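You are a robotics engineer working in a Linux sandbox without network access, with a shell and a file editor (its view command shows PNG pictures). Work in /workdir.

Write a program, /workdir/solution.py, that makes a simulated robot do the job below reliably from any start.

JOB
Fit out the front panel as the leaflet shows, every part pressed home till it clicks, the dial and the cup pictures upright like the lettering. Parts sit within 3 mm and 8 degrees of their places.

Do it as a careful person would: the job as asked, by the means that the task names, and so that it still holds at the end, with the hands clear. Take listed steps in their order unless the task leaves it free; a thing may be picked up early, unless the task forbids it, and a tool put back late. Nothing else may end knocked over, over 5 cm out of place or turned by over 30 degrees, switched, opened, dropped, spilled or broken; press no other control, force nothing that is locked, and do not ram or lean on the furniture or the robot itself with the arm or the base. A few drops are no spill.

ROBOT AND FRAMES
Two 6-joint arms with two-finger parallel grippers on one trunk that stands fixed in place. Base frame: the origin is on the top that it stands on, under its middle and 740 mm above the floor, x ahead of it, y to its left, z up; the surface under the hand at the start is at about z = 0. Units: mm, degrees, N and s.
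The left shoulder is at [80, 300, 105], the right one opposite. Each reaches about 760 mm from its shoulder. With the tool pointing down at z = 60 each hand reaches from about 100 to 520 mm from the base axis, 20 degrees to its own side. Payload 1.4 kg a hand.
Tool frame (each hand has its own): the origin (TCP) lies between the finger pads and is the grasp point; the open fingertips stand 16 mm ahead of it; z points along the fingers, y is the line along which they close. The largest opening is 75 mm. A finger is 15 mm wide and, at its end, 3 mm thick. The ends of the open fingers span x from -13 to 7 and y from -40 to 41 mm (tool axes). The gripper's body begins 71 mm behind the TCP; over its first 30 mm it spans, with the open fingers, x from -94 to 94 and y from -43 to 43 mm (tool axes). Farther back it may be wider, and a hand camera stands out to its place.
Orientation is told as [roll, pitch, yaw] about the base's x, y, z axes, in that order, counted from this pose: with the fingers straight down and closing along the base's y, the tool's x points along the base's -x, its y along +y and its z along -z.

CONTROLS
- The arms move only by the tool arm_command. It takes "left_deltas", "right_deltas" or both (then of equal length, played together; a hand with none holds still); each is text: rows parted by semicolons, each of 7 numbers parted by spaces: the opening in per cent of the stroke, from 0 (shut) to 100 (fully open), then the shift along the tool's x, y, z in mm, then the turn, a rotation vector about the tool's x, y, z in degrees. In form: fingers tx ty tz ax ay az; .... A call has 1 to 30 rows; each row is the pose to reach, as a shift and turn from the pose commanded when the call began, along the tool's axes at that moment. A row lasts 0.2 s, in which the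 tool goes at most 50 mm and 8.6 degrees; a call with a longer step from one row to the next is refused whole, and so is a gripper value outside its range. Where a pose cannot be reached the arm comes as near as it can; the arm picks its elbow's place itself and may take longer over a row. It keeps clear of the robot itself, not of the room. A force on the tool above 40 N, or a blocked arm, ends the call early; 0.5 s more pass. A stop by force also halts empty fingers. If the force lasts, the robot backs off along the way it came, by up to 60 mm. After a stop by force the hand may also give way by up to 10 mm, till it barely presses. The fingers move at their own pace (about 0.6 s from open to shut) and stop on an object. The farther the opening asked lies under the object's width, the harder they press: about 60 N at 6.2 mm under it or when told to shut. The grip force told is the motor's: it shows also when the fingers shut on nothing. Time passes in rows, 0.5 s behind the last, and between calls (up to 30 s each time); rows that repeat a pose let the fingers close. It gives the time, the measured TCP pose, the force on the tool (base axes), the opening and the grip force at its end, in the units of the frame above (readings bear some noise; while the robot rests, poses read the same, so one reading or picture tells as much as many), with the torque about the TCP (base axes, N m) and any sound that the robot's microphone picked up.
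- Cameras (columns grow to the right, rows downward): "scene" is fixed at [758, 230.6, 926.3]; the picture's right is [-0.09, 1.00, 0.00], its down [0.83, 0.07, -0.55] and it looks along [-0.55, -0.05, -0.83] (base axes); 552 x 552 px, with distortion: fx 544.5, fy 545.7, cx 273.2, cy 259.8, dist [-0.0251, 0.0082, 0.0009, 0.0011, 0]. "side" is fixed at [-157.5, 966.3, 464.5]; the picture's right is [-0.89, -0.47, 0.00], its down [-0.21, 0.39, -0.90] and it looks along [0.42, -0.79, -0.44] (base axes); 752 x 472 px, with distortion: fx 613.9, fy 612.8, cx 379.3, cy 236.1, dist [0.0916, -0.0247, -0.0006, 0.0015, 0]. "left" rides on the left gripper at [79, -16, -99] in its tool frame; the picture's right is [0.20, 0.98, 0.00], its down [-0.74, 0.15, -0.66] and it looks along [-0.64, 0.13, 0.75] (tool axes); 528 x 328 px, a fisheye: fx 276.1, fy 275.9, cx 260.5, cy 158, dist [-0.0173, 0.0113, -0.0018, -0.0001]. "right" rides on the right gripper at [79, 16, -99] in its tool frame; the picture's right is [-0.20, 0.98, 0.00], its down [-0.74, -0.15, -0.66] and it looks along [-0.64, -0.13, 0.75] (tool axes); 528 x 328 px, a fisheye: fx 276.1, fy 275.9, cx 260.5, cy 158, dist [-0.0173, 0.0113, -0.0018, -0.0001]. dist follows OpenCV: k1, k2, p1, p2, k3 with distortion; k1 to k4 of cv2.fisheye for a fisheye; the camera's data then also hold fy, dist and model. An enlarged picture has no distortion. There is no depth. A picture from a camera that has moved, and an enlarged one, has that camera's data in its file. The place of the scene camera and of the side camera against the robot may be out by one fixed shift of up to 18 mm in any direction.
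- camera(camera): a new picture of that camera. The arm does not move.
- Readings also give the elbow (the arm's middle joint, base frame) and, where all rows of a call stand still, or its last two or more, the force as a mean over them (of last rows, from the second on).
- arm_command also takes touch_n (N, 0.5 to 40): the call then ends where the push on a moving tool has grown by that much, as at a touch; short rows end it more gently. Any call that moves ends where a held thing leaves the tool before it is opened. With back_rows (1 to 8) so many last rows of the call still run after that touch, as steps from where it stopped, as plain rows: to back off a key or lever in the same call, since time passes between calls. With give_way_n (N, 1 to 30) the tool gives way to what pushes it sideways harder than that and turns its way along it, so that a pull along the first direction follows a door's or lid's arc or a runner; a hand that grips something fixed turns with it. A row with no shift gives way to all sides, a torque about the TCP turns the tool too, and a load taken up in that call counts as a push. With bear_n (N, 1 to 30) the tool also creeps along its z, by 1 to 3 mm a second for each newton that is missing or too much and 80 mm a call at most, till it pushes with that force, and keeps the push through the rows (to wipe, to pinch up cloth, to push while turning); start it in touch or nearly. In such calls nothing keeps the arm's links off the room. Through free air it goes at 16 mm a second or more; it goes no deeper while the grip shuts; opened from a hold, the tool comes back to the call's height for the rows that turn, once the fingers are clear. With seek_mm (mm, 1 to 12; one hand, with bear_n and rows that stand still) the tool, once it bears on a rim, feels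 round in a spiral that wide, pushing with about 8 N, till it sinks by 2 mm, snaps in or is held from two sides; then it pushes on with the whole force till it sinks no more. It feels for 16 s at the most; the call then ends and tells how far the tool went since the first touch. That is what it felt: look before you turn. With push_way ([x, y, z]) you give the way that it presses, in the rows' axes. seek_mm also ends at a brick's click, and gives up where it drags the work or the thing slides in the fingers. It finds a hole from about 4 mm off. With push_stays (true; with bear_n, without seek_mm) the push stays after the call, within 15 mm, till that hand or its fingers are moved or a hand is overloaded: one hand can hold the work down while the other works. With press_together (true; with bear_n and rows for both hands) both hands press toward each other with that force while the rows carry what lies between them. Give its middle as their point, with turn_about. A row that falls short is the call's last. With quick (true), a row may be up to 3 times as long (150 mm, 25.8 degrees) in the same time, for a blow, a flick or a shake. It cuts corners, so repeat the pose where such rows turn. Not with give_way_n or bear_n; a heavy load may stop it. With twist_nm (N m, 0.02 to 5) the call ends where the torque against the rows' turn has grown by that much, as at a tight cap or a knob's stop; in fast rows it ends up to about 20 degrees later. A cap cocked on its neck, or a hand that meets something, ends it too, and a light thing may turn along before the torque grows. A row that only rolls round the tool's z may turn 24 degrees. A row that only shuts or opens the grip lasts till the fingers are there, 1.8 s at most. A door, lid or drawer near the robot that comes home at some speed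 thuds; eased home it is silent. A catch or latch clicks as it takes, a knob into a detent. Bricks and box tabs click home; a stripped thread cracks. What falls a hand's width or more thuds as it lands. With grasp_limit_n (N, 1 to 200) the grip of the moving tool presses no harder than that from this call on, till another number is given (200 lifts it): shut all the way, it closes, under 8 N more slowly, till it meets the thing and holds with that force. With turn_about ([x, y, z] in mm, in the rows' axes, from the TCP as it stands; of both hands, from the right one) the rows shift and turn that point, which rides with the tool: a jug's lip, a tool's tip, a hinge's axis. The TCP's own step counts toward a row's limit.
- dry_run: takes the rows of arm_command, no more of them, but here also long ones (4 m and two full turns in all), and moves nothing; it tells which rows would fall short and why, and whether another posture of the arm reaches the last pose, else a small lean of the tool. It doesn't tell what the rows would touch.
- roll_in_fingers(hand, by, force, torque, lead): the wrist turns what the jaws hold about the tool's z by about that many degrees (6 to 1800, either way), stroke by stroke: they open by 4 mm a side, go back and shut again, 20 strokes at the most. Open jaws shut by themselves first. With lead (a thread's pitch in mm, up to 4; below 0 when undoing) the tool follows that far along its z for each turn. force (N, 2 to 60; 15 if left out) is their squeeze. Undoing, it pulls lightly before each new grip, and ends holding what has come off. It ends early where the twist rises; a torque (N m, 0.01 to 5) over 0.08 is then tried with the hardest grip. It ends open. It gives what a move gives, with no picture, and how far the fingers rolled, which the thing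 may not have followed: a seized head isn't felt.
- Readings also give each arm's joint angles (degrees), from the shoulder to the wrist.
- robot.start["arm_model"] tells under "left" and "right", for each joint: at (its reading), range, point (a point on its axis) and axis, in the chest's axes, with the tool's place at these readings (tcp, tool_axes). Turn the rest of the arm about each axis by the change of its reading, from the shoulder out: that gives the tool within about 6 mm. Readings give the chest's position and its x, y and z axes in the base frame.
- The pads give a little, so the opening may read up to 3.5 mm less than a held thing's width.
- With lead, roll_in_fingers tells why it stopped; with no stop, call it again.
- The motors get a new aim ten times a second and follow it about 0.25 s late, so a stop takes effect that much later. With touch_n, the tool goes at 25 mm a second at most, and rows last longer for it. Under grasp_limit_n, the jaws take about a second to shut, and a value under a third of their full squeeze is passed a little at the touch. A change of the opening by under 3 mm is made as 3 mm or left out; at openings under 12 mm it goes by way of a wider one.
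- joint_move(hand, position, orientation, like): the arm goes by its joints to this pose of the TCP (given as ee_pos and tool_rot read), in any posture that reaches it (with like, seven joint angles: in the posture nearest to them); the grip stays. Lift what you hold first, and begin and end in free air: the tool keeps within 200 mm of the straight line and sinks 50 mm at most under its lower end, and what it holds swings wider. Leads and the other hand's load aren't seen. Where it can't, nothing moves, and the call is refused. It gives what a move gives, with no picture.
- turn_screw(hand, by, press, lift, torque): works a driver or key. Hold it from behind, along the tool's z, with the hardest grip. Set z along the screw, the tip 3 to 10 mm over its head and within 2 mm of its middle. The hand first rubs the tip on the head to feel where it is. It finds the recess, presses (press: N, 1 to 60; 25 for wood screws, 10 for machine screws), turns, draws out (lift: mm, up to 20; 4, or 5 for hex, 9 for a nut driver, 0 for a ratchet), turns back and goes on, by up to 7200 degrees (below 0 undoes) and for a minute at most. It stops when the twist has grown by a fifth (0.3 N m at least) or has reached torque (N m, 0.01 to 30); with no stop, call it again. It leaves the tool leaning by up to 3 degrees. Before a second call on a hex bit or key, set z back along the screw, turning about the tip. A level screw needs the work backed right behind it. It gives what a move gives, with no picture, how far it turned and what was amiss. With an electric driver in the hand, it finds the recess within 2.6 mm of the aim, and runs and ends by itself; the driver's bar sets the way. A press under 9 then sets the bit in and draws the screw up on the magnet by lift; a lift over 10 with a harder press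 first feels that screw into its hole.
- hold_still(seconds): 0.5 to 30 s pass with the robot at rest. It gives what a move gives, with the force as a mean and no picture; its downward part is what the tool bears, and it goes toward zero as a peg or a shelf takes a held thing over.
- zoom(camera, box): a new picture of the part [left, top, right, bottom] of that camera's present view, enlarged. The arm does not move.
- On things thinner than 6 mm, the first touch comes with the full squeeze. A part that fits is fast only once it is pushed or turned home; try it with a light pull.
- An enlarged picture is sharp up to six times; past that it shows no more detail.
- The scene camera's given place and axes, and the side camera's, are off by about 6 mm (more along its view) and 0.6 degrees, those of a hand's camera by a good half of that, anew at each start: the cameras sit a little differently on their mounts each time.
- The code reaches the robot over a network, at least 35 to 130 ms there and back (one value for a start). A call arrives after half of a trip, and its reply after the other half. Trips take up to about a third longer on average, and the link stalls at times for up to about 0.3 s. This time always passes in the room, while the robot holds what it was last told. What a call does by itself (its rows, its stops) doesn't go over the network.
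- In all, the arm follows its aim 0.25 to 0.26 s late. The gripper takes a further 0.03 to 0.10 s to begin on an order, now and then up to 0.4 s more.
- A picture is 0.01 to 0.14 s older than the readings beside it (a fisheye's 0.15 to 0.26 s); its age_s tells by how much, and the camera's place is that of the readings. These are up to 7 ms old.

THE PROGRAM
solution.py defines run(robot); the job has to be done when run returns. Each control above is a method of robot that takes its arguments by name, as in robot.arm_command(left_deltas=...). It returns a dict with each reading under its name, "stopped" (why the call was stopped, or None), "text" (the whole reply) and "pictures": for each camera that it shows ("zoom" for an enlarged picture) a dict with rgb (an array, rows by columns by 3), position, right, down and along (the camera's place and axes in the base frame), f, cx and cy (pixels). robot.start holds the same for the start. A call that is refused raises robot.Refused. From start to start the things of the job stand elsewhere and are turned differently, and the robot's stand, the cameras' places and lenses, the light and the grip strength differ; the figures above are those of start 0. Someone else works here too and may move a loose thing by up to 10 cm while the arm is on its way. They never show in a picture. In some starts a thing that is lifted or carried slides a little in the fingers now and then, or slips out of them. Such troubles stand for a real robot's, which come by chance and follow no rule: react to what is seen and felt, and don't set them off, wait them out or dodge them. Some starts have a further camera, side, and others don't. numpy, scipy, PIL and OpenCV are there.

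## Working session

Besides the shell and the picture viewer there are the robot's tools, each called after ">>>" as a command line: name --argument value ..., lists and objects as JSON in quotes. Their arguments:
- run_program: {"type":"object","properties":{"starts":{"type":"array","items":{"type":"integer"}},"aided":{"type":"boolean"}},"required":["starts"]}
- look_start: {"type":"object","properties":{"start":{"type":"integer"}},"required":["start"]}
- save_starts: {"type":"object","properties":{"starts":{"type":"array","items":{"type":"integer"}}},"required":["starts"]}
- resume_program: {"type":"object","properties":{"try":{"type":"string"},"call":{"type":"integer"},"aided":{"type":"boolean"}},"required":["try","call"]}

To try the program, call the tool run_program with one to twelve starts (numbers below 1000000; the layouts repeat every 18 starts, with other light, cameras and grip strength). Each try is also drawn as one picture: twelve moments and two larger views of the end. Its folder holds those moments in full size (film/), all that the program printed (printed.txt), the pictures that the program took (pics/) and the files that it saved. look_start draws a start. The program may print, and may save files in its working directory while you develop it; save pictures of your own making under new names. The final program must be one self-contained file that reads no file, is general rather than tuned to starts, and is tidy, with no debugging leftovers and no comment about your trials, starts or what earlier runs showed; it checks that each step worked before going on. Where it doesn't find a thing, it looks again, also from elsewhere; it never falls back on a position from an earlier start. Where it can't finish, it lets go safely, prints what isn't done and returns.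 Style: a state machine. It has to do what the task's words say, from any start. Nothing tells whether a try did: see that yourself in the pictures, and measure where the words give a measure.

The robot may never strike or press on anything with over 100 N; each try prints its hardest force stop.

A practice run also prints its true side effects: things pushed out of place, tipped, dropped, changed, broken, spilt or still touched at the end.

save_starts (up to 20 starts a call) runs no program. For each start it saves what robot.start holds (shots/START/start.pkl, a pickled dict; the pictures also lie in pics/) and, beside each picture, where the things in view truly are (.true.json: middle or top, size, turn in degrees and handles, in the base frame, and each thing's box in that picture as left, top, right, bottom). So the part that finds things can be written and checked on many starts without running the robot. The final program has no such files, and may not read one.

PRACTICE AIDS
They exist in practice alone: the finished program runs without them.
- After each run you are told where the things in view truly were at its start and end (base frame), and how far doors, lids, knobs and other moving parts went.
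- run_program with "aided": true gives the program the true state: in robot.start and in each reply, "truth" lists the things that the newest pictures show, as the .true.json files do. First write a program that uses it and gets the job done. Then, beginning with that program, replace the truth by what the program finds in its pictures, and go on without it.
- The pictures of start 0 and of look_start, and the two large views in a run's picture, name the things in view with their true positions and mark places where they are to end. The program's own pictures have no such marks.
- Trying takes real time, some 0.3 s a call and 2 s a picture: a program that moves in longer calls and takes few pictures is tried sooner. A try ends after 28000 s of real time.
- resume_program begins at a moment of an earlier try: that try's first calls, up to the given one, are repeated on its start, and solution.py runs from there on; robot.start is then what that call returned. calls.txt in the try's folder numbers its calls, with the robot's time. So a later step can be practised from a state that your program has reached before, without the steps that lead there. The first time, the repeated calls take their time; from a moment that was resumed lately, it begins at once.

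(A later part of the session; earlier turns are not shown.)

```bash
cd /workdir && cat src/a_geom.py src/b_kin.py src/c_camera.py
```

```text
import math
import numpy as np
import cv2
from scipy import ndimage, optimize

# --------------------------------------------------------------------------- geometry
EX, EY, EZ = np.eye(3)
TOOL_DOWN = np.diag([-1.0, 1.0, -1.0])


def unit(v):
    return v / max(float(np.linalg.norm(v)), 1e-12)


def rot(vec):
    """Rotation matrix of a rotation vector in degrees."""
    return cv2.Rodrigues(np.radians(np.asarray(vec, float)))[0]


def rotvec(R):
    """Rotation vector in degrees of a rotation matrix."""
    return np.degrees(cv2.Rodrigues(np.ascontiguousarray(R, float))[0].ravel())


def angle(R):
    return math.degrees(math.acos(min(1.0, max(-1.0, (R[0, 0] + R[1, 1] + R[2, 2] - 1) / 2))))


def between(a, b):
    return math.degrees(math.acos(min(1.0, max(-1.0, float(unit(a) @ unit(b))))))


def align(a, b):
    """The shortest rotation that takes direction a to direction b."""
    axis = np.cross(a, b)
    if np.linalg.norm(axis) < 1e-9:
        axis = np.cross(a, EX if abs(unit(a)[0]) < 0.9 else EY)
    return rot(unit(axis) * between(a, b))


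def wrap(a):
    return (a + 180.0) % 360.0 - 180.0


def pose(R=np.eye(3), p=(0.0, 0.0, 0.0)):
    T = np.eye(4)
    T[:3, :3] = R
    T[:3, 3] = p
    return T


def shift(x, y, z):
    return pose(p=(x, y, z))


def turn(x, y, z):
    return pose(rot((x, y, z)))


def inv(T):
    return pose(T[:3, :3].T, -T[:3, :3].T @ T[:3, 3])


def apply(T, pts):
    return np.asarray(pts, float) @ T[:3, :3].T + T[:3, 3]


def apply_each(stack, point):
    return stack[..., :3, :3] @ np.asarray(point, float) + stack[..., :3, 3]


def raised(T, dz):
    return shift(0, 0, dz) @ T


def blend(A, B, s):
    return pose(A[:3, :3] @ rot(rotvec(A[:3, :3].T @ B[:3, :3]) * s), A[:3, 3] + (B[:3, 3] - A[:3, 3]) * s)


def apart(A, B):
    """Distance in mm and degrees between two poses."""
    return float(np.linalg.norm(A[:3, 3] - B[:3, 3])), angle(A[:3, :3].T @ B[:3, :3])


def from_rpy(rpy):
    return rot((0, 0, rpy[2])) @ rot((0, rpy[1], 0)) @ rot((rpy[0], 0, 0)) @ TOOL_DOWN


def to_rpy(R):
    M = R @ TOOL_DOWN
    return [math.degrees(math.atan2(M[2, 1], M[2, 2])), math.degrees(math.asin(min(1.0, max(-1.0, -M[2, 0])))),
            math.degrees(math.atan2(M[1, 0], M[0, 0]))]


def orthonormal(M):
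    U, _, Vt = np.linalg.svd(M)
    return U @ Vt

# --------------------------------------------------------------------------- kinematics
class Kinematics:
    """One arm: a turning base, three pitch joints, a sideways wrist joint and the roll.

    Its six angles q are the azimuth, the three pitches, the sideways lean and the roll, in degrees;
    they differ from the robot's joint readings only by signs and offsets.
    """
    MOVING = [0, 1, 3, 4, 5, 6]
    MASSES = [0.0, 1.47, 0.98, 0.87, 0.0, 0.9]

    def __init__(self, model, chest):
        pts = np.array(model["point"], float)[self.MOVING] + chest
        axes = np.array(model["axis"], float)[self.MOVING]
        at = np.array(model["at"], float)[self.MOVING]
        tool = pose(orthonormal(np.array(model["tool_axes"], float).T), np.array(model["tcp"]) + chest)
        self.base = np.array([pts[0, 0], pts[0, 1], pts[1, 2]])
        n = unit(axes[1])
        out = np.cross(n, EZ)
        wrist = pts[5] + axes[5] * ((pts[4] - pts[5]) @ axes[5])
        links = [pts[2] - pts[1], pts[3] - pts[2], wrist - pts[3]]
        self.reach_out = float((pts[1] - self.base) @ out)
        self.lengths = [math.hypot(v @ out, v[2]) for v in links]
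        pitch = [math.degrees(math.atan2(v @ out, v[2])) % 360 for v in links]
        pitch[0] = wrap(pitch[0])
        self.tip = -apply(inv(tool), wrist)
        frame = rot((0, 0, math.degrees(math.atan2(out[1], out[0])))) @ rot((0, pitch[2], 0))
        lean, roll = self._wrist(frame.T @ tool[:3, :3])
        q = np.array([math.degrees(math.atan2(out[1], out[0])), pitch[0], pitch[1] - pitch[0], pitch[2] - pitch[1], lean, roll])
        self.sign = np.sign([axes[0] @ EZ, axes[1] @ n, axes[2] @ n, axes[3] @ n, axes[4] @ frame[:, 0], axes[5] @ tool[:3, 2]])
        self.offset = q - self.sign * at
        limits = np.array(model["range"], float)[self.MOVING] * self.sign[:, None] + self.offset[:, None]
        self.low, self.high = limits.min(1), limits.max(1)

    @staticmethod
    def _wrist(M):
        return math.degrees(math.atan2(-M[1, 2], M[2, 2])), math.degrees(math.atan2(-M[0, 1], M[0, 0]))

    def from_reading(self, angles):
        return self.sign * np.array(angles, float)[self.MOVING] + self.offset

    def to_reading(self, q):
        angles = np.zeros(7)
        angles[self.MOVING] = (q - self.offset) * self.sign
        return angles

    def chain(self, q):
        """The tool's pose, with a point on each joint's axis and that axis."""
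        ca, sa = math.cos(math.radians(q[0])), math.sin(math.radians(q[0]))
        out, n = np.array([ca, sa, 0.0]), np.array([-sa, ca, 0.0])
        pts, pitch = [self.base, self.base + self.reach_out * out], 0.0
        for k in range(3):
            pitch += math.radians(q[k + 1])
            along = out * math.sin(pitch) + EZ * math.cos(pitch)
            pts.append(pts[-1] + self.lengths[k] * along)
        x = out * math.cos(pitch) - EZ * math.sin(pitch)
        cb, sb = math.cos(math.radians(q[4])), math.sin(math.radians(q[4]))
        cr, sr = math.cos(math.radians(q[5])), math.sin(math.radians(q[5]))
        y, z = n * cb + along * sb, along * cb - n * sb
        R = np.array([x * cr + y * sr, y * cr - x * sr, z]).T
        return pose(R, pts[-1] + R @ self.tip), np.array(pts + [pts[-1]]), np.array([EZ, n, n, n, x, z])

    def fk(self, q):
        return self.chain(q)[0]

    def jacobian(self, q):
        """Tool shift in mm and turn in degrees (base axes) for one degree of each joint."""
        T, pts, axes = self.chain(q)
        return np.vstack([np.cross(axes, T[:3, 3] - pts).T * math.radians(1), axes.T])

    def links(self, q):
        """For a stack of angles: the middles of balls that cover the elbow, the forearm, the wrist and its motor."""
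        a = np.radians(q)
        out = np.stack([np.cos(a[:, 0]), np.sin(a[:, 0]), np.zeros(len(a))], -1)[:, None]
        pitch = np.cumsum(a[:, 1:4], 1)[..., None]
        joints = self.base + self.reach_out * out + np.cumsum((out * np.sin(pitch) + EZ * np.cos(pitch)) * np.array(self.lengths)[:, None], 1)
        forearm = joints[:, :1] + (joints[:, 1:2] - joints[:, :1]) * np.array([0.3, 0.55, 0.8])[:, None]
        return np.concatenate([joints, forearm, joints[:, 2:] - 64 * (out * np.cos(pitch[:, 2:]) - EZ * np.sin(pitch[:, 2:]))], 1)

    def loads(self, q):
        """The torque in N m that the arm's own weight puts on each joint."""
        T, pts, axes = self.chain(q)
        centres = np.array([pts[0], (pts[1] + pts[2]) / 2, (pts[2] + pts[3]) / 2, (pts[3] + pts[4]) / 2, pts[4], apply(T, (-40, 0, -105))])
        arms = ((centres[None] - pts[:, None]) * np.triu(np.tile(self.MASSES, (6, 1)))[..., None]).sum(1)
        return (axes * np.cross(arms, -0.00981 * EZ)).sum(1)

    def ik(self, T):
        """The elbow-up angles for one tool pose or a stack of them; nan where the arm is too short."""
        R = T[..., :3, :3]
        w = T[..., :3, 3] - R @ self.tip - self.base
        radius, azimuth = np.hypot(w[..., 0], w[..., 1]), np.arctan2(w[..., 1], w[..., 0])
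        ca, sa = np.cos(azimuth)[..., None], np.sin(azimuth)[..., None]
        out, across, up = ca * R[..., 0, :] + sa * R[..., 1, :], ca * R[..., 1, :] - sa * R[..., 0, :], R[..., 2, :]
        pitch = np.arctan2(out[..., 2], up[..., 2]) % (2 * math.pi)
        sp, cp = np.sin(pitch), np.cos(pitch)
        a, b, c = self.lengths
        u, v = radius - self.reach_out - c * sp, w[..., 2] - c * cp
        bend = (u * u + v * v - a * a - b * b) / (2 * a * b)
        elbow = np.arccos(np.where((np.abs(bend) < 1) & (radius > 40), bend, np.nan))
        shoulder = np.arctan2(u, v) - np.arctan2(b * np.sin(elbow), a + b * bend)
        lean = np.arctan2(-across[..., 2], out[..., 2] * sp + up[..., 2] * cp)
        roll = np.arctan2(up[..., 1] * sp - out[..., 1] * cp, out[..., 0] * cp - up[..., 0] * sp)
        return np.degrees(np.stack([azimuth, shoulder, elbow, pitch - shoulder - elbow, lean, roll], -1))

    def slack(self, q):
        """Degrees to the nearest end of a joint, the stretched elbow included; below 0 out of reach."""
        room = np.minimum(np.minimum(q - self.low, self.high - q).min(-1), (q[..., 2] - 12) / 2)
        return np.nan_to_num(room, nan=-99.0)
# --------------------------------------------------------------------------- pictures
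class View:
    """A picture with its camera: T is the camera's pose (x right, y down, z along the view)."""

    def __init__(self, data):
        self.rgb = data["rgb"]
        self.h, self.w = self.rgb.shape[:2]
        self.T = pose(orthonormal(np.array([data["right"], data["down"], data["along"]], float).T), data["position"])
        self.f = np.array([data["f"], data.get("fy", data["f"])], float)
        self.c = np.array([data["cx"], data["cy"]], float)
        self.dist = None if data.get("dist") is None else np.array(data["dist"], float)
        self.fisheye = data.get("model") == "fisheye"

    def pixels(self, pts):
        """Pixels of points given in the camera's frame."""
        pts = np.asarray(pts, float)
        xy = pts[..., :2] / np.maximum(pts[..., 2:], 1e-3)
        if self.dist is not None:
            r2 = (xy ** 2).sum(-1, keepdims=True)
            k = self.dist
            if self.fisheye:
                t = np.arctan(np.sqrt(r2))
                xy = xy * t * (1 + k[0] * t ** 2 + k[1] * t ** 4 + k[2] * t ** 6 + k[3] * t ** 8) / np.sqrt(r2 + 1e-12)
            else:
                r2 = np.minimum(r2, 1.5)
                xy = xy * (1 + k[0] * r2 + k[1] * r2 ** 2)
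        return xy * self.f + self.c

    def project(self, pts):
        return self.pixels(apply(inv(self.T), pts))

    def rays(self, uv):
        """Directions in the camera's frame for pixels of an enlarged picture."""
        xy = (np.asarray(uv, float) - self.c) / self.f
        return np.concatenate([xy, np.ones(xy.shape[:-1] + (1,))], -1)

    def on_plane(self, uv, z):
        d = self.rays(uv) @ self.T[:3, :3].T
        return self.T[:3, 3] + d * ((z - self.T[2, 3]) / np.minimum(d[..., 2:], -1e-3))

    def inside(self, uv, border=0.0):
        return (uv[..., 0] >= border) & (uv[..., 0] <= self.w - 1 - border) & (uv[..., 1] >= border) & (uv[..., 1] <= self.h - 1 - border)
```

```bash
cd /workdir && cat src/d_shape.py src/e_models.py
```

```text
# --------------------------------------------------------------------------- colours
# Each tone is a stretch in the plane of log(red/green) and log(blue/green), from shade to full light,
# with its tolerance and its range of log brightness, once the bench's mat is balanced to MAT.
MAT = np.array([102.0, 150.0, 132.0])
TONES = {
    "mat": ((-0.28, -0.12), (-0.45, -0.14), 0.13, 4.1, 6.0),
    "white": ((-0.10, -0.08), (0.03, -0.04), 0.12, 4.5, 6.0),
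    "steel": ((-0.05, -0.06), (0.05, -0.04), 0.12, 4.1, 6.0),
    "black": ((-0.10, -0.05), (0.03, -0.02), 0.25, 0.0, 4.2),
    "dark": ((-0.10, -0.05), (0.10, -0.10), 0.22, 0.0, 4.8),
    "chrome": ((0.00, 0.00), (0.01, 0.00), 99.0, 0.0, 9.0),
    "yellow": ((0.05, -0.80), (0.20, -1.40), 0.20, 4.0, 6.0),
    "gold": ((0.10, -0.45), (0.30, -0.80), 0.22, 4.0, 6.0),
    "green": ((-0.65, -0.36), (-1.10, -0.62), 0.19, 3.6, 6.0),
    "lime": ((-0.62, -0.46), (-1.10, -0.75), 0.19, 3.8, 6.0),
    "blue": ((-0.45, 0.33), (-0.65, 0.70), 0.25, 3.8, 6.0),
    "red": ((0.65, -0.10), (1.50, -0.12), 0.20, 4.0, 6.0),
    "orange": ((0.45, -0.60), (0.75, -1.05), 0.21, 4.3, 6.0),
    "brown": ((0.05, -0.20), (0.68, -0.36), 0.15, 3.5, 5.05),
}
TONE_NAMES = list(TONES)
TONE_TABLE = np.array([[*a, *b, tol, lo, hi] for a, b, tol, lo, hi in TONES.values()], np.float32)


def colour_features(rgb):
    logs = np.log(rgb + np.float32(12))
    return logs[..., 0] - logs[..., 1], logs[..., 2] - logs[..., 1], np.maximum(np.maximum(logs[..., 0], logs[..., 1]), logs[..., 2])


def likeness(features, tone):
    """From 0 to 1, how well colours match a tone (a name, or indices that broadcast against them)."""
    u, v, light = features
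    u0, v0, u1, v1, tol, lo, hi = np.moveaxis(TONE_TABLE[TONE_NAMES.index(tone) if isinstance(tone, str) else tone], -1, 0)
    du, dv = u1 - u0, v1 - v0
    s = np.clip(((u - u0) * du + (v - v0) * dv) / (du * du + dv * dv), 0, 1)
    d2 = ((u - u0 - s * du) ** 2 + (v - v0 - s * dv) ** 2) / (tol * tol)
    return np.clip(np.minimum(light - lo, hi - light) * 2.5 + 0.5, 0, 1) / (1 + d2 * d2)


def mat_gain(rgb, previous=None):
    """Gains that bring the mat in this picture to MAT; the previous ones where little of it shows."""
    x = rgb[::3, ::3].reshape(-1, 3).astype(np.float32) + 1
    mat = (x[:, 1] > 1.15 * x[:, 0]) & (x[:, 1] < 2 * x[:, 0]) & (x[:, 1] > 0.97 * x[:, 2]) & (x[:, 2] > 0.7 * x[:, 1]) & (x[:, 1] > 60)
    if mat.mean() < (0.01 if previous is None else 0.15):
        return np.ones(3, np.float32) if previous is None else previous
    return (MAT / np.median(x[mat], 0)).astype(np.float32)


# --------------------------------------------------------------------------- shapes
def rect(w, d, z, x=0.0, y=0.0):
    return np.array([[x + w / 2, y - d / 2, z], [x + w / 2, y + d / 2, z], [x - w / 2, y + d / 2, z], [x - w / 2, y - d / 2, z]])


def circle(dia, z, x=0.0, y=0.0, n=24):
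    a = np.arange(n) * 2 * math.pi / n
    return np.stack([x + dia / 2 * np.cos(a), y + dia / 2 * np.sin(a), np.full(n, float(z))], 1)


def lathe(profile, n=24):
    return [circle(dia, z, n=n) for dia, z in profile]


def flat(points, z):
    return np.array([[x, y, z] for x, y in points], float)


def bevelled(w, d, z, c):
    return np.array([[sx * (w / 2 - a * c), sy * (d / 2 - (1 - a) * c), z]
                     for sx, sy, order in ((1, -1, (1, 0)), (1, 1, (0, 1)), (-1, 1, (1, 0)), (-1, -1, (0, 1))) for a in order])


class Solid:
    """A convex body lofted through rings of points, which run anticlockwise and rise."""

    def __init__(self, tone, rings, outlined=True, opaque=True):
        rings = np.array(rings, float)
        k, n = rings.shape[:2]
        self.tone, self.outlined, self.opaque, self.verts = TONE_NAMES.index(tone), outlined, opaque, rings.reshape(-1, 3)
        faces = [[r * n + i, r * n + (i + 1) % n, (r + 1) * n + (i + 1) % n, (r + 1) * n + i] for r in range(k - 1) for i in range(n)]
        faces += [list(range(n))[::-1], list(range((k - 1) * n, k * n))]
        self.normals = np.array([unit(np.cross(self.verts[f], np.roll(self.verts[f], -1, 0)).sum(0)) for f in faces])
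        self.offsets = (self.normals @ self.verts.T).max(1)
        owner = {(f[i], f[(i + 1) % len(f)]): j for j, f in enumerate(faces) for i in range(len(f))}
        self.edges = np.array([(a, b, j, owner[b, a]) for (a, b), j in owner.items()])
        self.centre = (self.verts.min(0) + self.verts.max(0)) / 2
        self.radius = float(np.linalg.norm(self.verts - self.centre, axis=1).max())

    def entry(self, eye, pts, grow=0.0):
        """Where each ray from the eye enters, as a share of the way to its point; inf for a miss."""
        rays = pts - eye
        out = np.full(len(pts), np.inf)
        to = self.centre - eye
        near = to @ to - (rays @ to) ** 2 / (rays ** 2).sum(1) < (self.radius + 2 * abs(grow)) ** 2
        if near.any():
            rate = rays[near] @ self.normals.T
            t = (self.offsets + grow - self.normals @ eye) / np.where(np.abs(rate) < 1e-9, 1e-9, rate)
            enter, leave = np.where(rate <= -1e-9, t, 0.0).max(1), np.where(rate > -1e-9, t, np.inf).min(1)
            out[near] = np.where(enter < leave, enter, np.inf)
        return out


class Mark:
    """A line on a face that looks up the shape's z; its tone lies to the left of it."""

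    def __init__(self, tone, pts, closed=True, near_side=False):
        pts = np.array(pts, float)
        self.tone, self.closed, self.near_side = TONE_NAMES.index(tone), closed, near_side
        self.a, self.b = (pts, np.roll(pts, -1, 0)) if closed else (pts[:-1], pts[1:])


class Shape:
    """Solids and the marks on them."""

    def __init__(self, solids, marks=()):
        self.solids, self.marks = [s for s in solids if s.opaque], list(marks)
        self.verts = np.vstack([s.verts for s in solids])
        self.radius = float(np.linalg.norm(self.verts, axis=1).max())
        a, b, tone, left, right, rim = [], [], [], [], [], []
        for s in solids:
            if s.outlined:
                a.append(s.verts[s.edges[:, 0]]), b.append(s.verts[s.edges[:, 1]])
                left.append(s.normals[s.edges[:, 2]]), right.append(s.normals[s.edges[:, 3]])
                tone.append(np.full(len(s.edges), s.tone)), rim.append(np.zeros(len(s.edges), bool))
        for m in self.marks:
            up = np.tile(EZ, (len(m.a), 1))
            a.append(m.a), b.append(m.b), left.append(up), right.append(np.cross(m.b - m.a, EZ) if m.near_side else -up)
            tone.append(np.full(len(m.a), m.tone)), rim.append(np.ones(len(m.a), bool))
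        self.a, self.b, self.tone, self.left, self.right, self.marked = (np.concatenate(x) for x in (a, b, tone, left, right, rim))

    def first_hit(self, eye, pts, grow=0.0):
        """The share of the way to each point at which the shape is met, and the tone there (-1 for none)."""
        t = np.array([s.entry(eye, pts, grow) for s in self.solids])
        best = t.min(0)
        return best, np.where(np.isfinite(best), np.array([s.tone for s in self.solids])[t.argmin(0)], -1)

    def paint(self, eye, pts):
        """The tone that shows on the way to each point, closed marks included (-1 for none)."""
        share, tone = self.first_hit(eye, pts)
        for m in self.marks:
            if m.closed and eye[2] > m.a[0, 2]:
                at = eye + (pts - eye) * ((m.a[0, 2] - eye[2]) / np.minimum(pts[:, 2:] - eye[2], -1e-6))
                side = (m.b - m.a)[:, 0] * (at[:, 1:2] - m.a[:, 1]) - (m.b - m.a)[:, 1] * (at[:, :1] - m.a[:, 0])
                tone[(side > 0).all(1)] = m.tone
                tone[(side < 0).all(1)] = TONE_NAMES.index("chrome")
        return tone

    def outline(self, eye, step):
        """Points about a step apart on the edges that show from the eye: their edges and shares along them."""
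        view = eye - self.a
        shown = np.nonzero(((view * self.left).sum(1) > 0) & ((view * self.right).sum(1) <= 0))[0]
        ends = np.cumsum(np.linalg.norm(self.b[shown] - self.a[shown], axis=1))
        along = np.arange(step / 2, ends[-1], step) if len(shown) else np.zeros(0)
        k = np.searchsorted(ends, along)
        starts = np.concatenate([[0.0], ends])[k]
        edge, share = shown[k], (along - starts) / (ends[k] - starts)
        pts, tangent = self.on_edges(edge, share)
        if len(self.solids) > 1:
            away = np.cross(tangent, eye - pts)
            beside = pts + 0.8 * away / np.maximum(np.linalg.norm(away, axis=1, keepdims=True), 1e-9)
            keep = self.first_hit(eye, pts, -0.25)[0] > 1
            keep &= self.marked[edge] | (self.first_hit(eye, beside)[1] != self.tone[edge])
            edge, share = edge[keep], share[keep]
        return edge, share

    def on_edges(self, edge, share):
        d = self.b[edge] - self.a[edge]
        return self.a[edge] + d * share[:, None], d / np.linalg.norm(d, axis=1, keepdims=True)

# --------------------------------------------------------------------------- the parts, the panel and the hand
def cup(x, half, foot, top):
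    """The outlines of a cup picture: its body without the handle, and its saucer."""
    return [[(x - foot, -3.9), (x + foot, -3.9), (x + half, top), (x - half, top)],
            [(x - half, -5.9), (x + half, -5.9), (x + half, -4.8), (x - half, -4.8)]]


CAP_PICTURES = {
    "white": ("black", cup(-0.45, 4.6, 2.7, 1.4)),
    "yellow": ("black", cup(-0.45, 4.6, 2.7, 5.4)),
    "green": ("white", cup(-4.75, 2.95, 1.75, 1.4) + cup(3.85, 2.95, 1.75, 1.4)),
    "blue": ("white", cup(-4.75, 2.95, 1.75, 5.4) + cup(3.85, 2.95, 1.75, 5.4)),
    "red": ("white", [[(-3.8, -3.8), (3.8, -3.8), (3.8, 3.8), (-3.8, 3.8)]]),
}


def cap_shape(colour):
    ink, outlines = CAP_PICTURES[colour]
    rings = [bevelled(20.4, 18.4, -8.5, 0.01), bevelled(22, 20, -7.7, 0.8), bevelled(22, 20, 7.7, 0.8), bevelled(20.4, 18.4, 8.5, 0.01)]
    return Shape([Solid(colour, rings)], [Mark(ink, flat(o, 8.5)) for o in outlines])


def gauge_shape():
    def needle(*points):
        return Mark("red", flat(points, 15.9) @ rot((0, 0, 225)).T, closed=False)
    return Shape([Solid("black", lathe([(42.8, -17.5), (45.8, -16), (45.8, 4.6)], 16)),
                  Solid("chrome", lathe([(54, 4.6), (54, 15.3), (51.7, 16.9)], 32), opaque=False),
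                  Solid("chrome", lathe([(54, 4.6), (54, 13.6)], 16), outlined=False)],
                 [Mark("white", circle(47.2, 14.6, n=32)), needle((3, -0.7), (16, -0.35)), needle((16, 0.35), (3, 0.7)),
                  needle((-3, 0.9), (-6.2, 0.9), (-6.2, -0.9), (-3, -0.9))])


def lens_shape(tone):
    return Shape([Solid("black", lathe([(9, -17), (11.5, -15.5), (11.5, 3)], 16)),
                  Solid("chrome", lathe([(18, 3), (18, 4.8)], 16), outlined=False),
                  Solid(tone, lathe([(16.5, 4.8), (16.5, 14.2), (11.9, 16.3), (5, 17)], 16))])


def rocker_shape():
    def paddle(side):
        foot = rect(21, 14, 7.5, 0, 7 * side)
        return Solid("red", [foot, np.array([[x, y, 14 + 2.5 * abs(y) / 14] for x, y, _ in foot])])
    flange = [bevelled(24.5, 32.5, 3.5, 0.01), bevelled(27, 35, 4.75, 1.25), bevelled(27, 35, 6.25, 1.25), bevelled(24.5, 32.5, 7.5, 0.01)]
    return Shape([Solid("black", [rect(19, 27, -16.5), rect(21.4, 29.4, -15.3), rect(21.4, 29.4, 3.5)]),
                  Solid("black", flange), paddle(1), paddle(-1)])


def knob_shape():
    return Shape([Solid("brown", lathe([(41.8, -14), (42, 8.5), (33, 13)], 32))], [Mark("brown", circle(21.7, 14)[::-1])])


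def finger_shape(opening):
    """Both fingers and the plate that carries them, in the tool's frame."""
    def ring(side, z):
        front, rear = np.interp(z, [-62, 10.3, 16], [9.4, 8.2, 7.1]), np.interp(z, [-62, -50.4, 5.3, 16], [-70, -61, -15, -4])
        inner, outer = np.interp(z, [-50.4, -12, 16], [2.7, 0.7, -0.2]), np.interp(z, [-50.4, -12, 16], [21.9, 6.3, 2.0])
        return rect(front - rear, outer - inner, z, (front + rear) / 2, side * (opening + inner + outer) / 2)
    solids = [Solid("dark", [rect(100, 130, z, -44) for z in (-100, -62)], outlined=False)]
    for side in (-1, 1):
        solids += [Solid("dark", [ring(side, z) for z in (-62, -50.4)], outlined=False),
                   Solid("dark", [ring(side, z) for z in (-50.4, -12)]), Solid("dark", [ring(side, z) for z in (-12, 5.3, 10.3, 16)])]
    return Shape(solids)


PANEL_TOP = 34.0
SOCKET_X = [-67.0, -36.0, -5.0, 26.0, 57.0]


def panel_shape():
    """The bare panel: the origin is the middle of its top, x runs along the lettering."""
    solids = [Solid("steel", [rect(439.8, 109.1, z) for z in (-PANEL_TOP, 0)], outlined=False),
              Solid("black", [rect(164, 35.7, z, -5) for z in (0, 6.7)], opaque=False)]
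    solids += [Solid("black", [rect(8, 21, z, -82.5 + 31 * k) for z in (0, 6.7)], outlined=False) for k in range(6)]
    marks = [Mark("steel", rect(439.8, 109.1, 0)), Mark("steel", circle(49.1, 0, -125)[::-1], near_side=True),
             Mark("steel", rect(24.1, 32.45, 0, 141.8)[::-1], near_side=True)]
    marks += [Mark("gold", circle(6.1, 0.1, x, n=12)) for x in SOCKET_X]
    for side in (-1, 1):
        marks.append(Mark("steel", circle(14.8, 0, 100, 22 * side, 16)[::-1], near_side=True))
        solids += [Solid("gold", [circle(22.5, z, 190 * side, n=6) for z in (0, 5.3)]),
                   Solid("steel", [circle(7, z, 190 * side, n=8) for z in (5.3, 20)], outlined=False),
                   Solid("black", [rect(164, 7.35, z, -5, 14.2 * side) for z in (0, 6.7)], outlined=False)]
    return Shape(solids, marks)


PANEL = panel_shape()
```

```bash
cd /workdir && cat src/f_fit.py src/g_arm.py
```

```text
# --------------------------------------------------------------------------- fitting shapes to pictures
class Shot(View):
    """An enlarged picture with balanced colours."""

    def __init__(self, data, gain=None):
        super().__init__(data)
        self.gain = mat_gain(self.rgb, gain)
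        self.image = self.rgb.astype(np.float32) * self.gain
        self._blurred, self._features = {}, None

    def blurred(self, level):
        if level not in self._blurred:
            self._blurred[level] = cv2.GaussianBlur(self.image, (0, 0), 0.7 * level)
        return self._blurred[level]

    def tone_map(self, tone):
        if self._features is None:
            self._features = colour_features(self.blurred(1))
        return likeness(self._features, tone)

    def sample(self, uv, level=1):
        uv = np.asarray(uv, np.float32)
        flat = uv.reshape(-1, uv.shape[-2], 2)
        return cv2.remap(self.blurred(level), flat[..., 0], flat[..., 1], cv2.INTER_LINEAR, borderMode=cv2.BORDER_REPLICATE).reshape(uv.shape[:-1] + (3,))


class Matches:
    """Points on a shape's edges and where the picture shows those edges, within reach pixels of them."""

    def __init__(self, shot, shape, T, reach, step, screens=()):
        self.shot, eye = shot, inv(T)[:3, 3]
        edge, share = shape.outline(eye, step)
        pts, tangent = shape.on_edges(edge, share)
        cam = apply(T, pts)
        uv = shot.pixels(cam)
        d = shot.pixels(cam + 0.1 * tangent @ T[:3, :3].T) - uv
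        length = np.linalg.norm(d, axis=1)
        keep = shot.inside(uv, 4) & (cam[:, 2] > 15) & (length * cam[:, 2] > 0.02 * shot.f[0])
        for screen, S, grow in screens:
            index = np.nonzero(keep)[0]
            keep[index] = screen.first_hit(inv(S)[:3, 3], apply(inv(S), cam[index]), grow)[0] > 1
        self.edge, self.share, self.pts, uv = edge[keep], share[keep], pts[keep], uv[keep]
        self.normal = np.stack([d[keep, 1], -d[keep, 0]], 1) / length[keep, None]
        self.target, self.weight = uv, np.zeros(len(uv))
        if len(uv):
            self._search(uv, shape.tone[self.edge], reach)

    def _search(self, uv, tone, reach):
        level = 1 if reach <= 12 else 2 if reach <= 30 else 3
        n = int(math.ceil(reach / level)) + 3
        t = np.arange(-n, n + 1) * float(level)
        rgb = self.shot.sample(uv[:, None] + t[None, :, None] * self.normal[:, None], level)
        slope = np.linalg.norm(rgb[:, 2:] - rgb[:, :-2], axis=2)
        like = likeness(colour_features(rgb), tone[:, None])
        inner, outer, mid = np.maximum(like[:, 6:], like[:, 5:-1]), np.minimum(like[:, :-6], like[:, 1:-5]), slope[:, 2:-2]
        outer *= (tone != TONE_NAMES.index("chrome"))[:, None]
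        peak = (mid >= slope[:, 1:-3]) & (mid >= slope[:, 3:-1])
        quality = peak * mid ** 2 / (mid ** 2 + 15.0 ** 2) * (0.05 + 0.95 * inner) * (1 - 0.7 * outer)
        k = (quality * np.exp(-0.5 * (t[3:-3] / reach) ** 2) * mid ** 0.25).argmax(1)
        rows = np.arange(len(uv))
        a, b, c = slope[rows, k + 1], slope[rows, k + 2], slope[rows, k + 3]
        offset = t[k + 3] + level * np.clip(0.5 * (a - c) / np.minimum(a - 2 * b + c, -1e-6), -0.5, 0.5)
        self.target, self.weight = uv + offset[:, None] * self.normal, quality[rows, k]

    def residuals(self, T):
        """Pixels by which the points miss their edges, and how these change with a shift and turn in the shape's axes."""
        cam = apply(T, self.pts)
        g = self.normal * self.shot.f / cam[:, 2:]
        g = np.column_stack([g, -(g * cam[:, :2]).sum(1) / cam[:, 2]]) @ T[:3, :3]
        return ((self.shot.pixels(cam) - self.target) * self.normal).sum(1), np.hstack([g, np.cross(self.pts, g) * math.radians(1)])


def nudged(T, step):
    return T @ pose(rot(step[3:]), step[:3])


def offset_from(T, T0, frame=np.eye(3)):
    """Shift and turn of T from T0, along the axes of the given frame."""
    return np.concatenate([(T[:3, 3] - T0[:3, 3]) @ frame, rotvec(T[:3, :3] @ T0[:3, :3].T) @ frame])


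def near(T0, sigma, frame=np.eye(3)):
    """A prior for fit: the pose lies within these standard deviations of T0."""
    return lambda T: offset_from(T, T0, frame) / np.asarray(sigma, float)


class Fit:
    """A shape's pose T in the frame of a camera, fitted to one or more pictures that it took from one place.

    support is the share of the shape's visible edges that the pictures bear out, count their number.
    """

    def __init__(self, shots, shape, T, prior, reaches, step, screens=()):
        self.T, self.support, self.count, self.cov = T, 0.0, 0, np.eye(6) * 1e4
        for reach in reaches:
            self.matches = [m for m in (Matches(s, shape, self.T, reach, step, screens) for s in shots) if len(m.pts)]
            if sum(len(m.pts) for m in self.matches) < 8:
                return
            for _ in range(3):
                self._improve(prior, reach)
        r = np.concatenate([m.residuals(self.T)[0] for m in self.matches])
        w = np.concatenate([m.weight for m in self.matches])
        self.count, self.support = len(r), float(np.mean(np.minimum(1.0, w / 0.5) * np.exp(-0.5 * (r / 1.2) ** 2)))

    def _improve(self, prior, reach):
        r, J = (np.concatenate(x) for x in zip(*[m.residuals(self.T) for m in self.matches]))
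        scale = max(0.6, reach / 3.5)
        w = np.concatenate([m.weight for m in self.matches]) / (1 + (r / scale) ** 2) ** 2 / (2 * scale) ** 2
        p = prior(self.T)
        Jp = np.array([(prior(nudged(self.T, 0.01 * e)) - p) / 0.01 for e in np.eye(6)]).T
        self.cov = np.linalg.inv(J.T @ (J * w[:, None]) + Jp.T @ Jp + 1e-6 * np.eye(6))
        self.T = nudged(self.T, -self.cov @ (J.T @ (w * r) + Jp.T @ p))

# --------------------------------------------------------------------------- moving an arm
OPEN = 75.0


class Arm:
    """An arm with its hand and camera. Poses are true ones, angles q are in terms of the motors' readings."""
    SAG = np.array([0.0, 0.03, 0.15, 0.5, 1.0, 1.7])
    FRICTION = np.array([0.42, 0.35, 0.35, 0.66, 0.66, 0.62])
    FRICTION_PER_LOAD = np.array([0.0, 0.075, 0.085, 0.0, 0.0, 0.0])
    FRICTION_MIDDLE = np.array([0.0, -0.05, -0.22, -0.06, 0.0, 0.0])

    def __init__(self, robot, hand):
        self.robot, self.hand, self.side = robot, hand, 1 if hand == "left" else -1
        self.kin = Kinematics(robot.start["arm_model"][hand], np.array(robot.start["chest position"], float))
        self.errors = np.concatenate([np.zeros(6), self.SAG])
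        self.opening, self.gain = OPEN, None
        self.take(robot.start)
        self.aim = self.kin.fk(self.q)
        self.fisheye = View(robot.start["pictures"][hand])
        self.mount = pose((inv(self.aim) @ self.fisheye.T)[:3, :3], (79.2, -16.3 * self.side, -99.8))

    def take(self, reply):
        self.reply = reply
        self.q = self.kin.ik(pose(from_rpy(reply[self.hand + "_tool_rot"]), reply[self.hand + "_ee_pos"]))
        if np.isnan(self.q).any():
            self.q = self.kin.from_reading(reply[self.hand + "_joint angles"])
        self.width = float(reply[self.hand + "_grip_width"])
        return reply

    def true_angles(self, q, errors=None):
        errors = self.errors if errors is None else errors
        return q + errors[:6] + errors[6:] * self.kin.loads(q)

    def tool(self, q=None, errors=None):
        return self.kin.fk(self.true_angles(self.q if q is None else q, errors))

    def angles_for(self, T):
        q = wanted = self.kin.ik(T)
        for _ in range(0 if np.isnan(q).any() else 2):
            q = q + wanted - self.true_angles(q)
        return q

    def lead(self, q, way):
        """The aim that brings the joints to q against their friction, when they move this way."""
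        friction = self.FRICTION + self.FRICTION_PER_LOAD * np.abs(self.kin.loads(q))
        return np.clip(q + self.FRICTION_MIDDLE + friction * way, self.kin.low + 0.2, self.kin.high - 0.2)

    def command(self, aims, **options):
        """One call whose rows are these aims of the tool, with the present opening."""
        rows = []
        for aim in aims:
            step = inv(self.aim) @ aim
            rows.append(" ".join(f"{v:.3f}" for v in (self.opening / OPEN * 100, *step[:3, 3], *rotvec(step[:3, :3]))))
        self.take(self.robot.arm_command(**{self.hand + "_deltas": "; ".join(rows)}, **options))
        self.aim = aims[-1]
        if self.reply["stopped"] or "bear_n" in options:
            self.aim = self.kin.fk(self.lead(self.q, 0))
        return not self.reply["stopped"]

    def follow(self, path, step=40.0, **options):
        """Goes through these angles in rows of at most step mm, and tells whether nothing stopped it."""
        aims, q = [self.aim], self.q
        for goal in path:
            way = np.sign(goal - q) * (np.abs(goal - q) > 0.1)
            fine = np.linspace(q, goal, 2 + int(np.abs(goal - q).max() * 20 / step))[1:]
            for target in (self.kin.fk(self.lead(x, way)) for x in fine):
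                mm, degrees = apart(aims[-1], target)
                n, start = int(max(mm / 48, degrees / 8.3)) + 1, aims[-1]
                aims += [blend(start, target, (k + 1) / n) for k in range(n)]
            q = goal
        rows = [self.aim]
        for aim, following in zip(aims[1:], aims[2:]):
            mm, degrees = apart(rows[-1], following)
            if mm > step or degrees > 8.3 * min(1.0, step / 25):
                rows.append(aim)
        rows = rows[1:] + [aims[-1], aims[-1], self.kin.fk(self.lead(q, 0))]
        size = math.ceil(len(rows) / math.ceil(len(rows) / 21))
        return all(self.command(rows[k:k + size], **options) for k in range(0, len(rows), size))

    def line(self, T, step=15.0, **options):
        start = self.tool()
        mm, degrees = apart(start, T)
        n = int(max(mm / 25, degrees / 10)) + 1
        path = np.array([self.angles_for(blend(start, T, (k + 1) / n)) for k in range(n)])
        return not np.isnan(path).any() and self.follow(path, step, **options)

    def settle(self, T, point, tolerance, tries=5):
        """Brings a point of the tool to where it lies at pose T, with as few joints as will do, since each slips unevenly."""
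        weights = np.array([1.0, 1.0, 0.7, 0.6, 0.6, 0.8])
        for _ in range(tries):
            here = self.tool() @ shift(*point)
            miss = offset_from(T @ shift(*point), here) * weights
            if np.linalg.norm(miss) < tolerance:
                break
            J = self.kin.jacobian(self.true_angles(self.q))
            J[:3] += np.cross(J[3:].T, here[:3, :3] @ point).T * math.radians(1)
            J *= weights[:, None]
            best = (np.inf, None)
            for subset in range(1, 64):
                moved = np.array([subset >> k & 1 for k in range(6)], bool)
                dq = np.zeros(6)
                dq[moved] = np.linalg.lstsq(J[:, moved], miss, rcond=None)[0]
                best = min(best, (np.sum((J @ dq - miss) ** 2) + np.sum((0.15 * J[:, moved]) ** 2), dq), key=lambda x: x[0])
            if best[0] > np.sum(miss ** 2) * 1.5:
                break
            way = np.sign(best[1])
            ramp = [self.lead(self.q + best[1] * s, way * (0.6 + 0.4 * s)) for s in (0.0, 0.3, 0.6, 0.85, 1.0, 1.0)]
            if not self.command([self.kin.fk(q) for q in ramp + [self.lead(self.q + best[1], 0)]]):
                break
        return offset_from(T @ shift(*point), self.tool() @ shift(*point))

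    def anchor(self):
        """In free air: makes the aim, which contact leaves uncertain, known again."""
        self.aim = self.kin.fk(self.lead(self.q, 0))
        self.take(self.robot.joint_move(hand=self.hand, position=self.aim[:3, 3].tolist(), orientation=to_rpy(self.aim[:3, :3]),
                                        like=self.kin.to_reading(self.q).tolist()))

    def grip(self, opening, **options):
        self.opening = opening
        self.command([self.aim] * 3, **options)

    def zoom(self, box):
        shot = Shot(self.robot.zoom(camera=self.hand, box=[int(round(v)) for v in box])["pictures"]["zoom"], self.gain)
        self.gain, shot.arm, shot.q, shot.width, shot.T = shot.gain, self, self.q, self.width, self.tool() @ self.mount
        return shot

    def look(self, point, size):
        """An enlarged picture of a field about size mm wide around a point."""
        at = apply(inv(self.tool() @ self.mount), point)
        half = min(max(size / 2 * self.fisheye.f[0] / np.linalg.norm(at), 35), self.fisheye.h / 2)
        u, v = np.clip(self.fisheye.pixels(at), half, [self.fisheye.w - half, self.fisheye.h - half])
        return self.zoom((u - half, v - half, u + half, v + half))

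    def find_fingers(self):
        """Refines where the camera sits on the hand, from a picture of the open fingers."""
        shot, fingers, given = self.zoom((130, 68, 390, 328)), finger_shape(self.width), self.mount

        def prior(T):
            return offset_from(inv(T), given) / np.array([4, 4, 4, 0.35, 0.35, 0.35])
        starts = [np.zeros(3), *(5 * np.eye(3)), *(-5 * np.eye(3))]
        fit = max((Fit([shot], fingers, inv(shift(*s) @ given), prior, (30, 20, 12, 8, 5, 3), 1.5) for s in starts), key=lambda f: f.support)
        if fit.support > 0.5:
            self.mount = inv(fit.T)
        return fit.support > 0.5


class Calibration:
    """A Kalman filter for the panel's place and both arms' joint offsets and sag, fed by sightings of the panel."""

    def __init__(self, arms, x, y, yaw):
        self.arms, self.place = arms, np.array([x, y, yaw], float)
        self.cov = np.diag(np.array(([2.5] * 6 + [0.01, 0.08, 0.1, 0.5, 0.6, 1.0]) * 2 + [30, 30, 6]) ** 2)

    def panel(self, place=None):
        x, y, yaw = self.place if place is None else place
        return pose(rot((0, 0, yaw)), (x, y, PANEL_TOP))

    def loosen(self, mm):
        self.cov[-3:, -3:] += np.diag([mm, mm, mm / 4]) ** 2

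    def update(self, shot, fit):
        """Takes in a sighting, unless it is too far from what is known."""
        arm = shot.arm
        index = np.r_[12 * self.arms.index(arm) + np.arange(12), 24:27]

        def miss(x):
            D = inv(fit.T) @ inv(arm.tool(shot.q, x[:12]) @ arm.mount) @ self.panel(x[12:])
            return np.concatenate([D[:3, 3], rotvec(D[:3, :3])])
        lever = np.eye(6)
        lever[:3, 3:] = np.cross(inv(arm.mount @ fit.T)[:3, 3], np.eye(3)).T * math.radians(1)
        noise = fit.cov + lever @ np.diag([1.0, 1.0, 1.0, 0.35, 0.35, 0.35]) ** 2 @ lever.T
        x = x0 = np.concatenate([arm.errors, self.place])
        for _ in range(3):
            H = np.zeros((6, 27))
            H[:, index] = np.array([(miss(x + 0.01 * e) - miss(x)) / 0.01 for e in np.eye(15)]).T
            innovation, spread = H[:, index] @ (x - x0) - miss(x), H @ self.cov @ H.T + noise
            gain = self.cov @ H.T @ np.linalg.inv(spread)
            change = gain @ innovation
            x = x0 + change[index]
        self.surprise = float(innovation @ np.linalg.solve(spread, innovation))
        if self.surprise > 45:
            return False
        for k, each in enumerate(self.arms):
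            each.errors = each.errors + change[12 * k:12 * k + 12]
        self.place, self.cov = self.place + change[24:], self.cov - gain @ H @ self.cov
        return True
```

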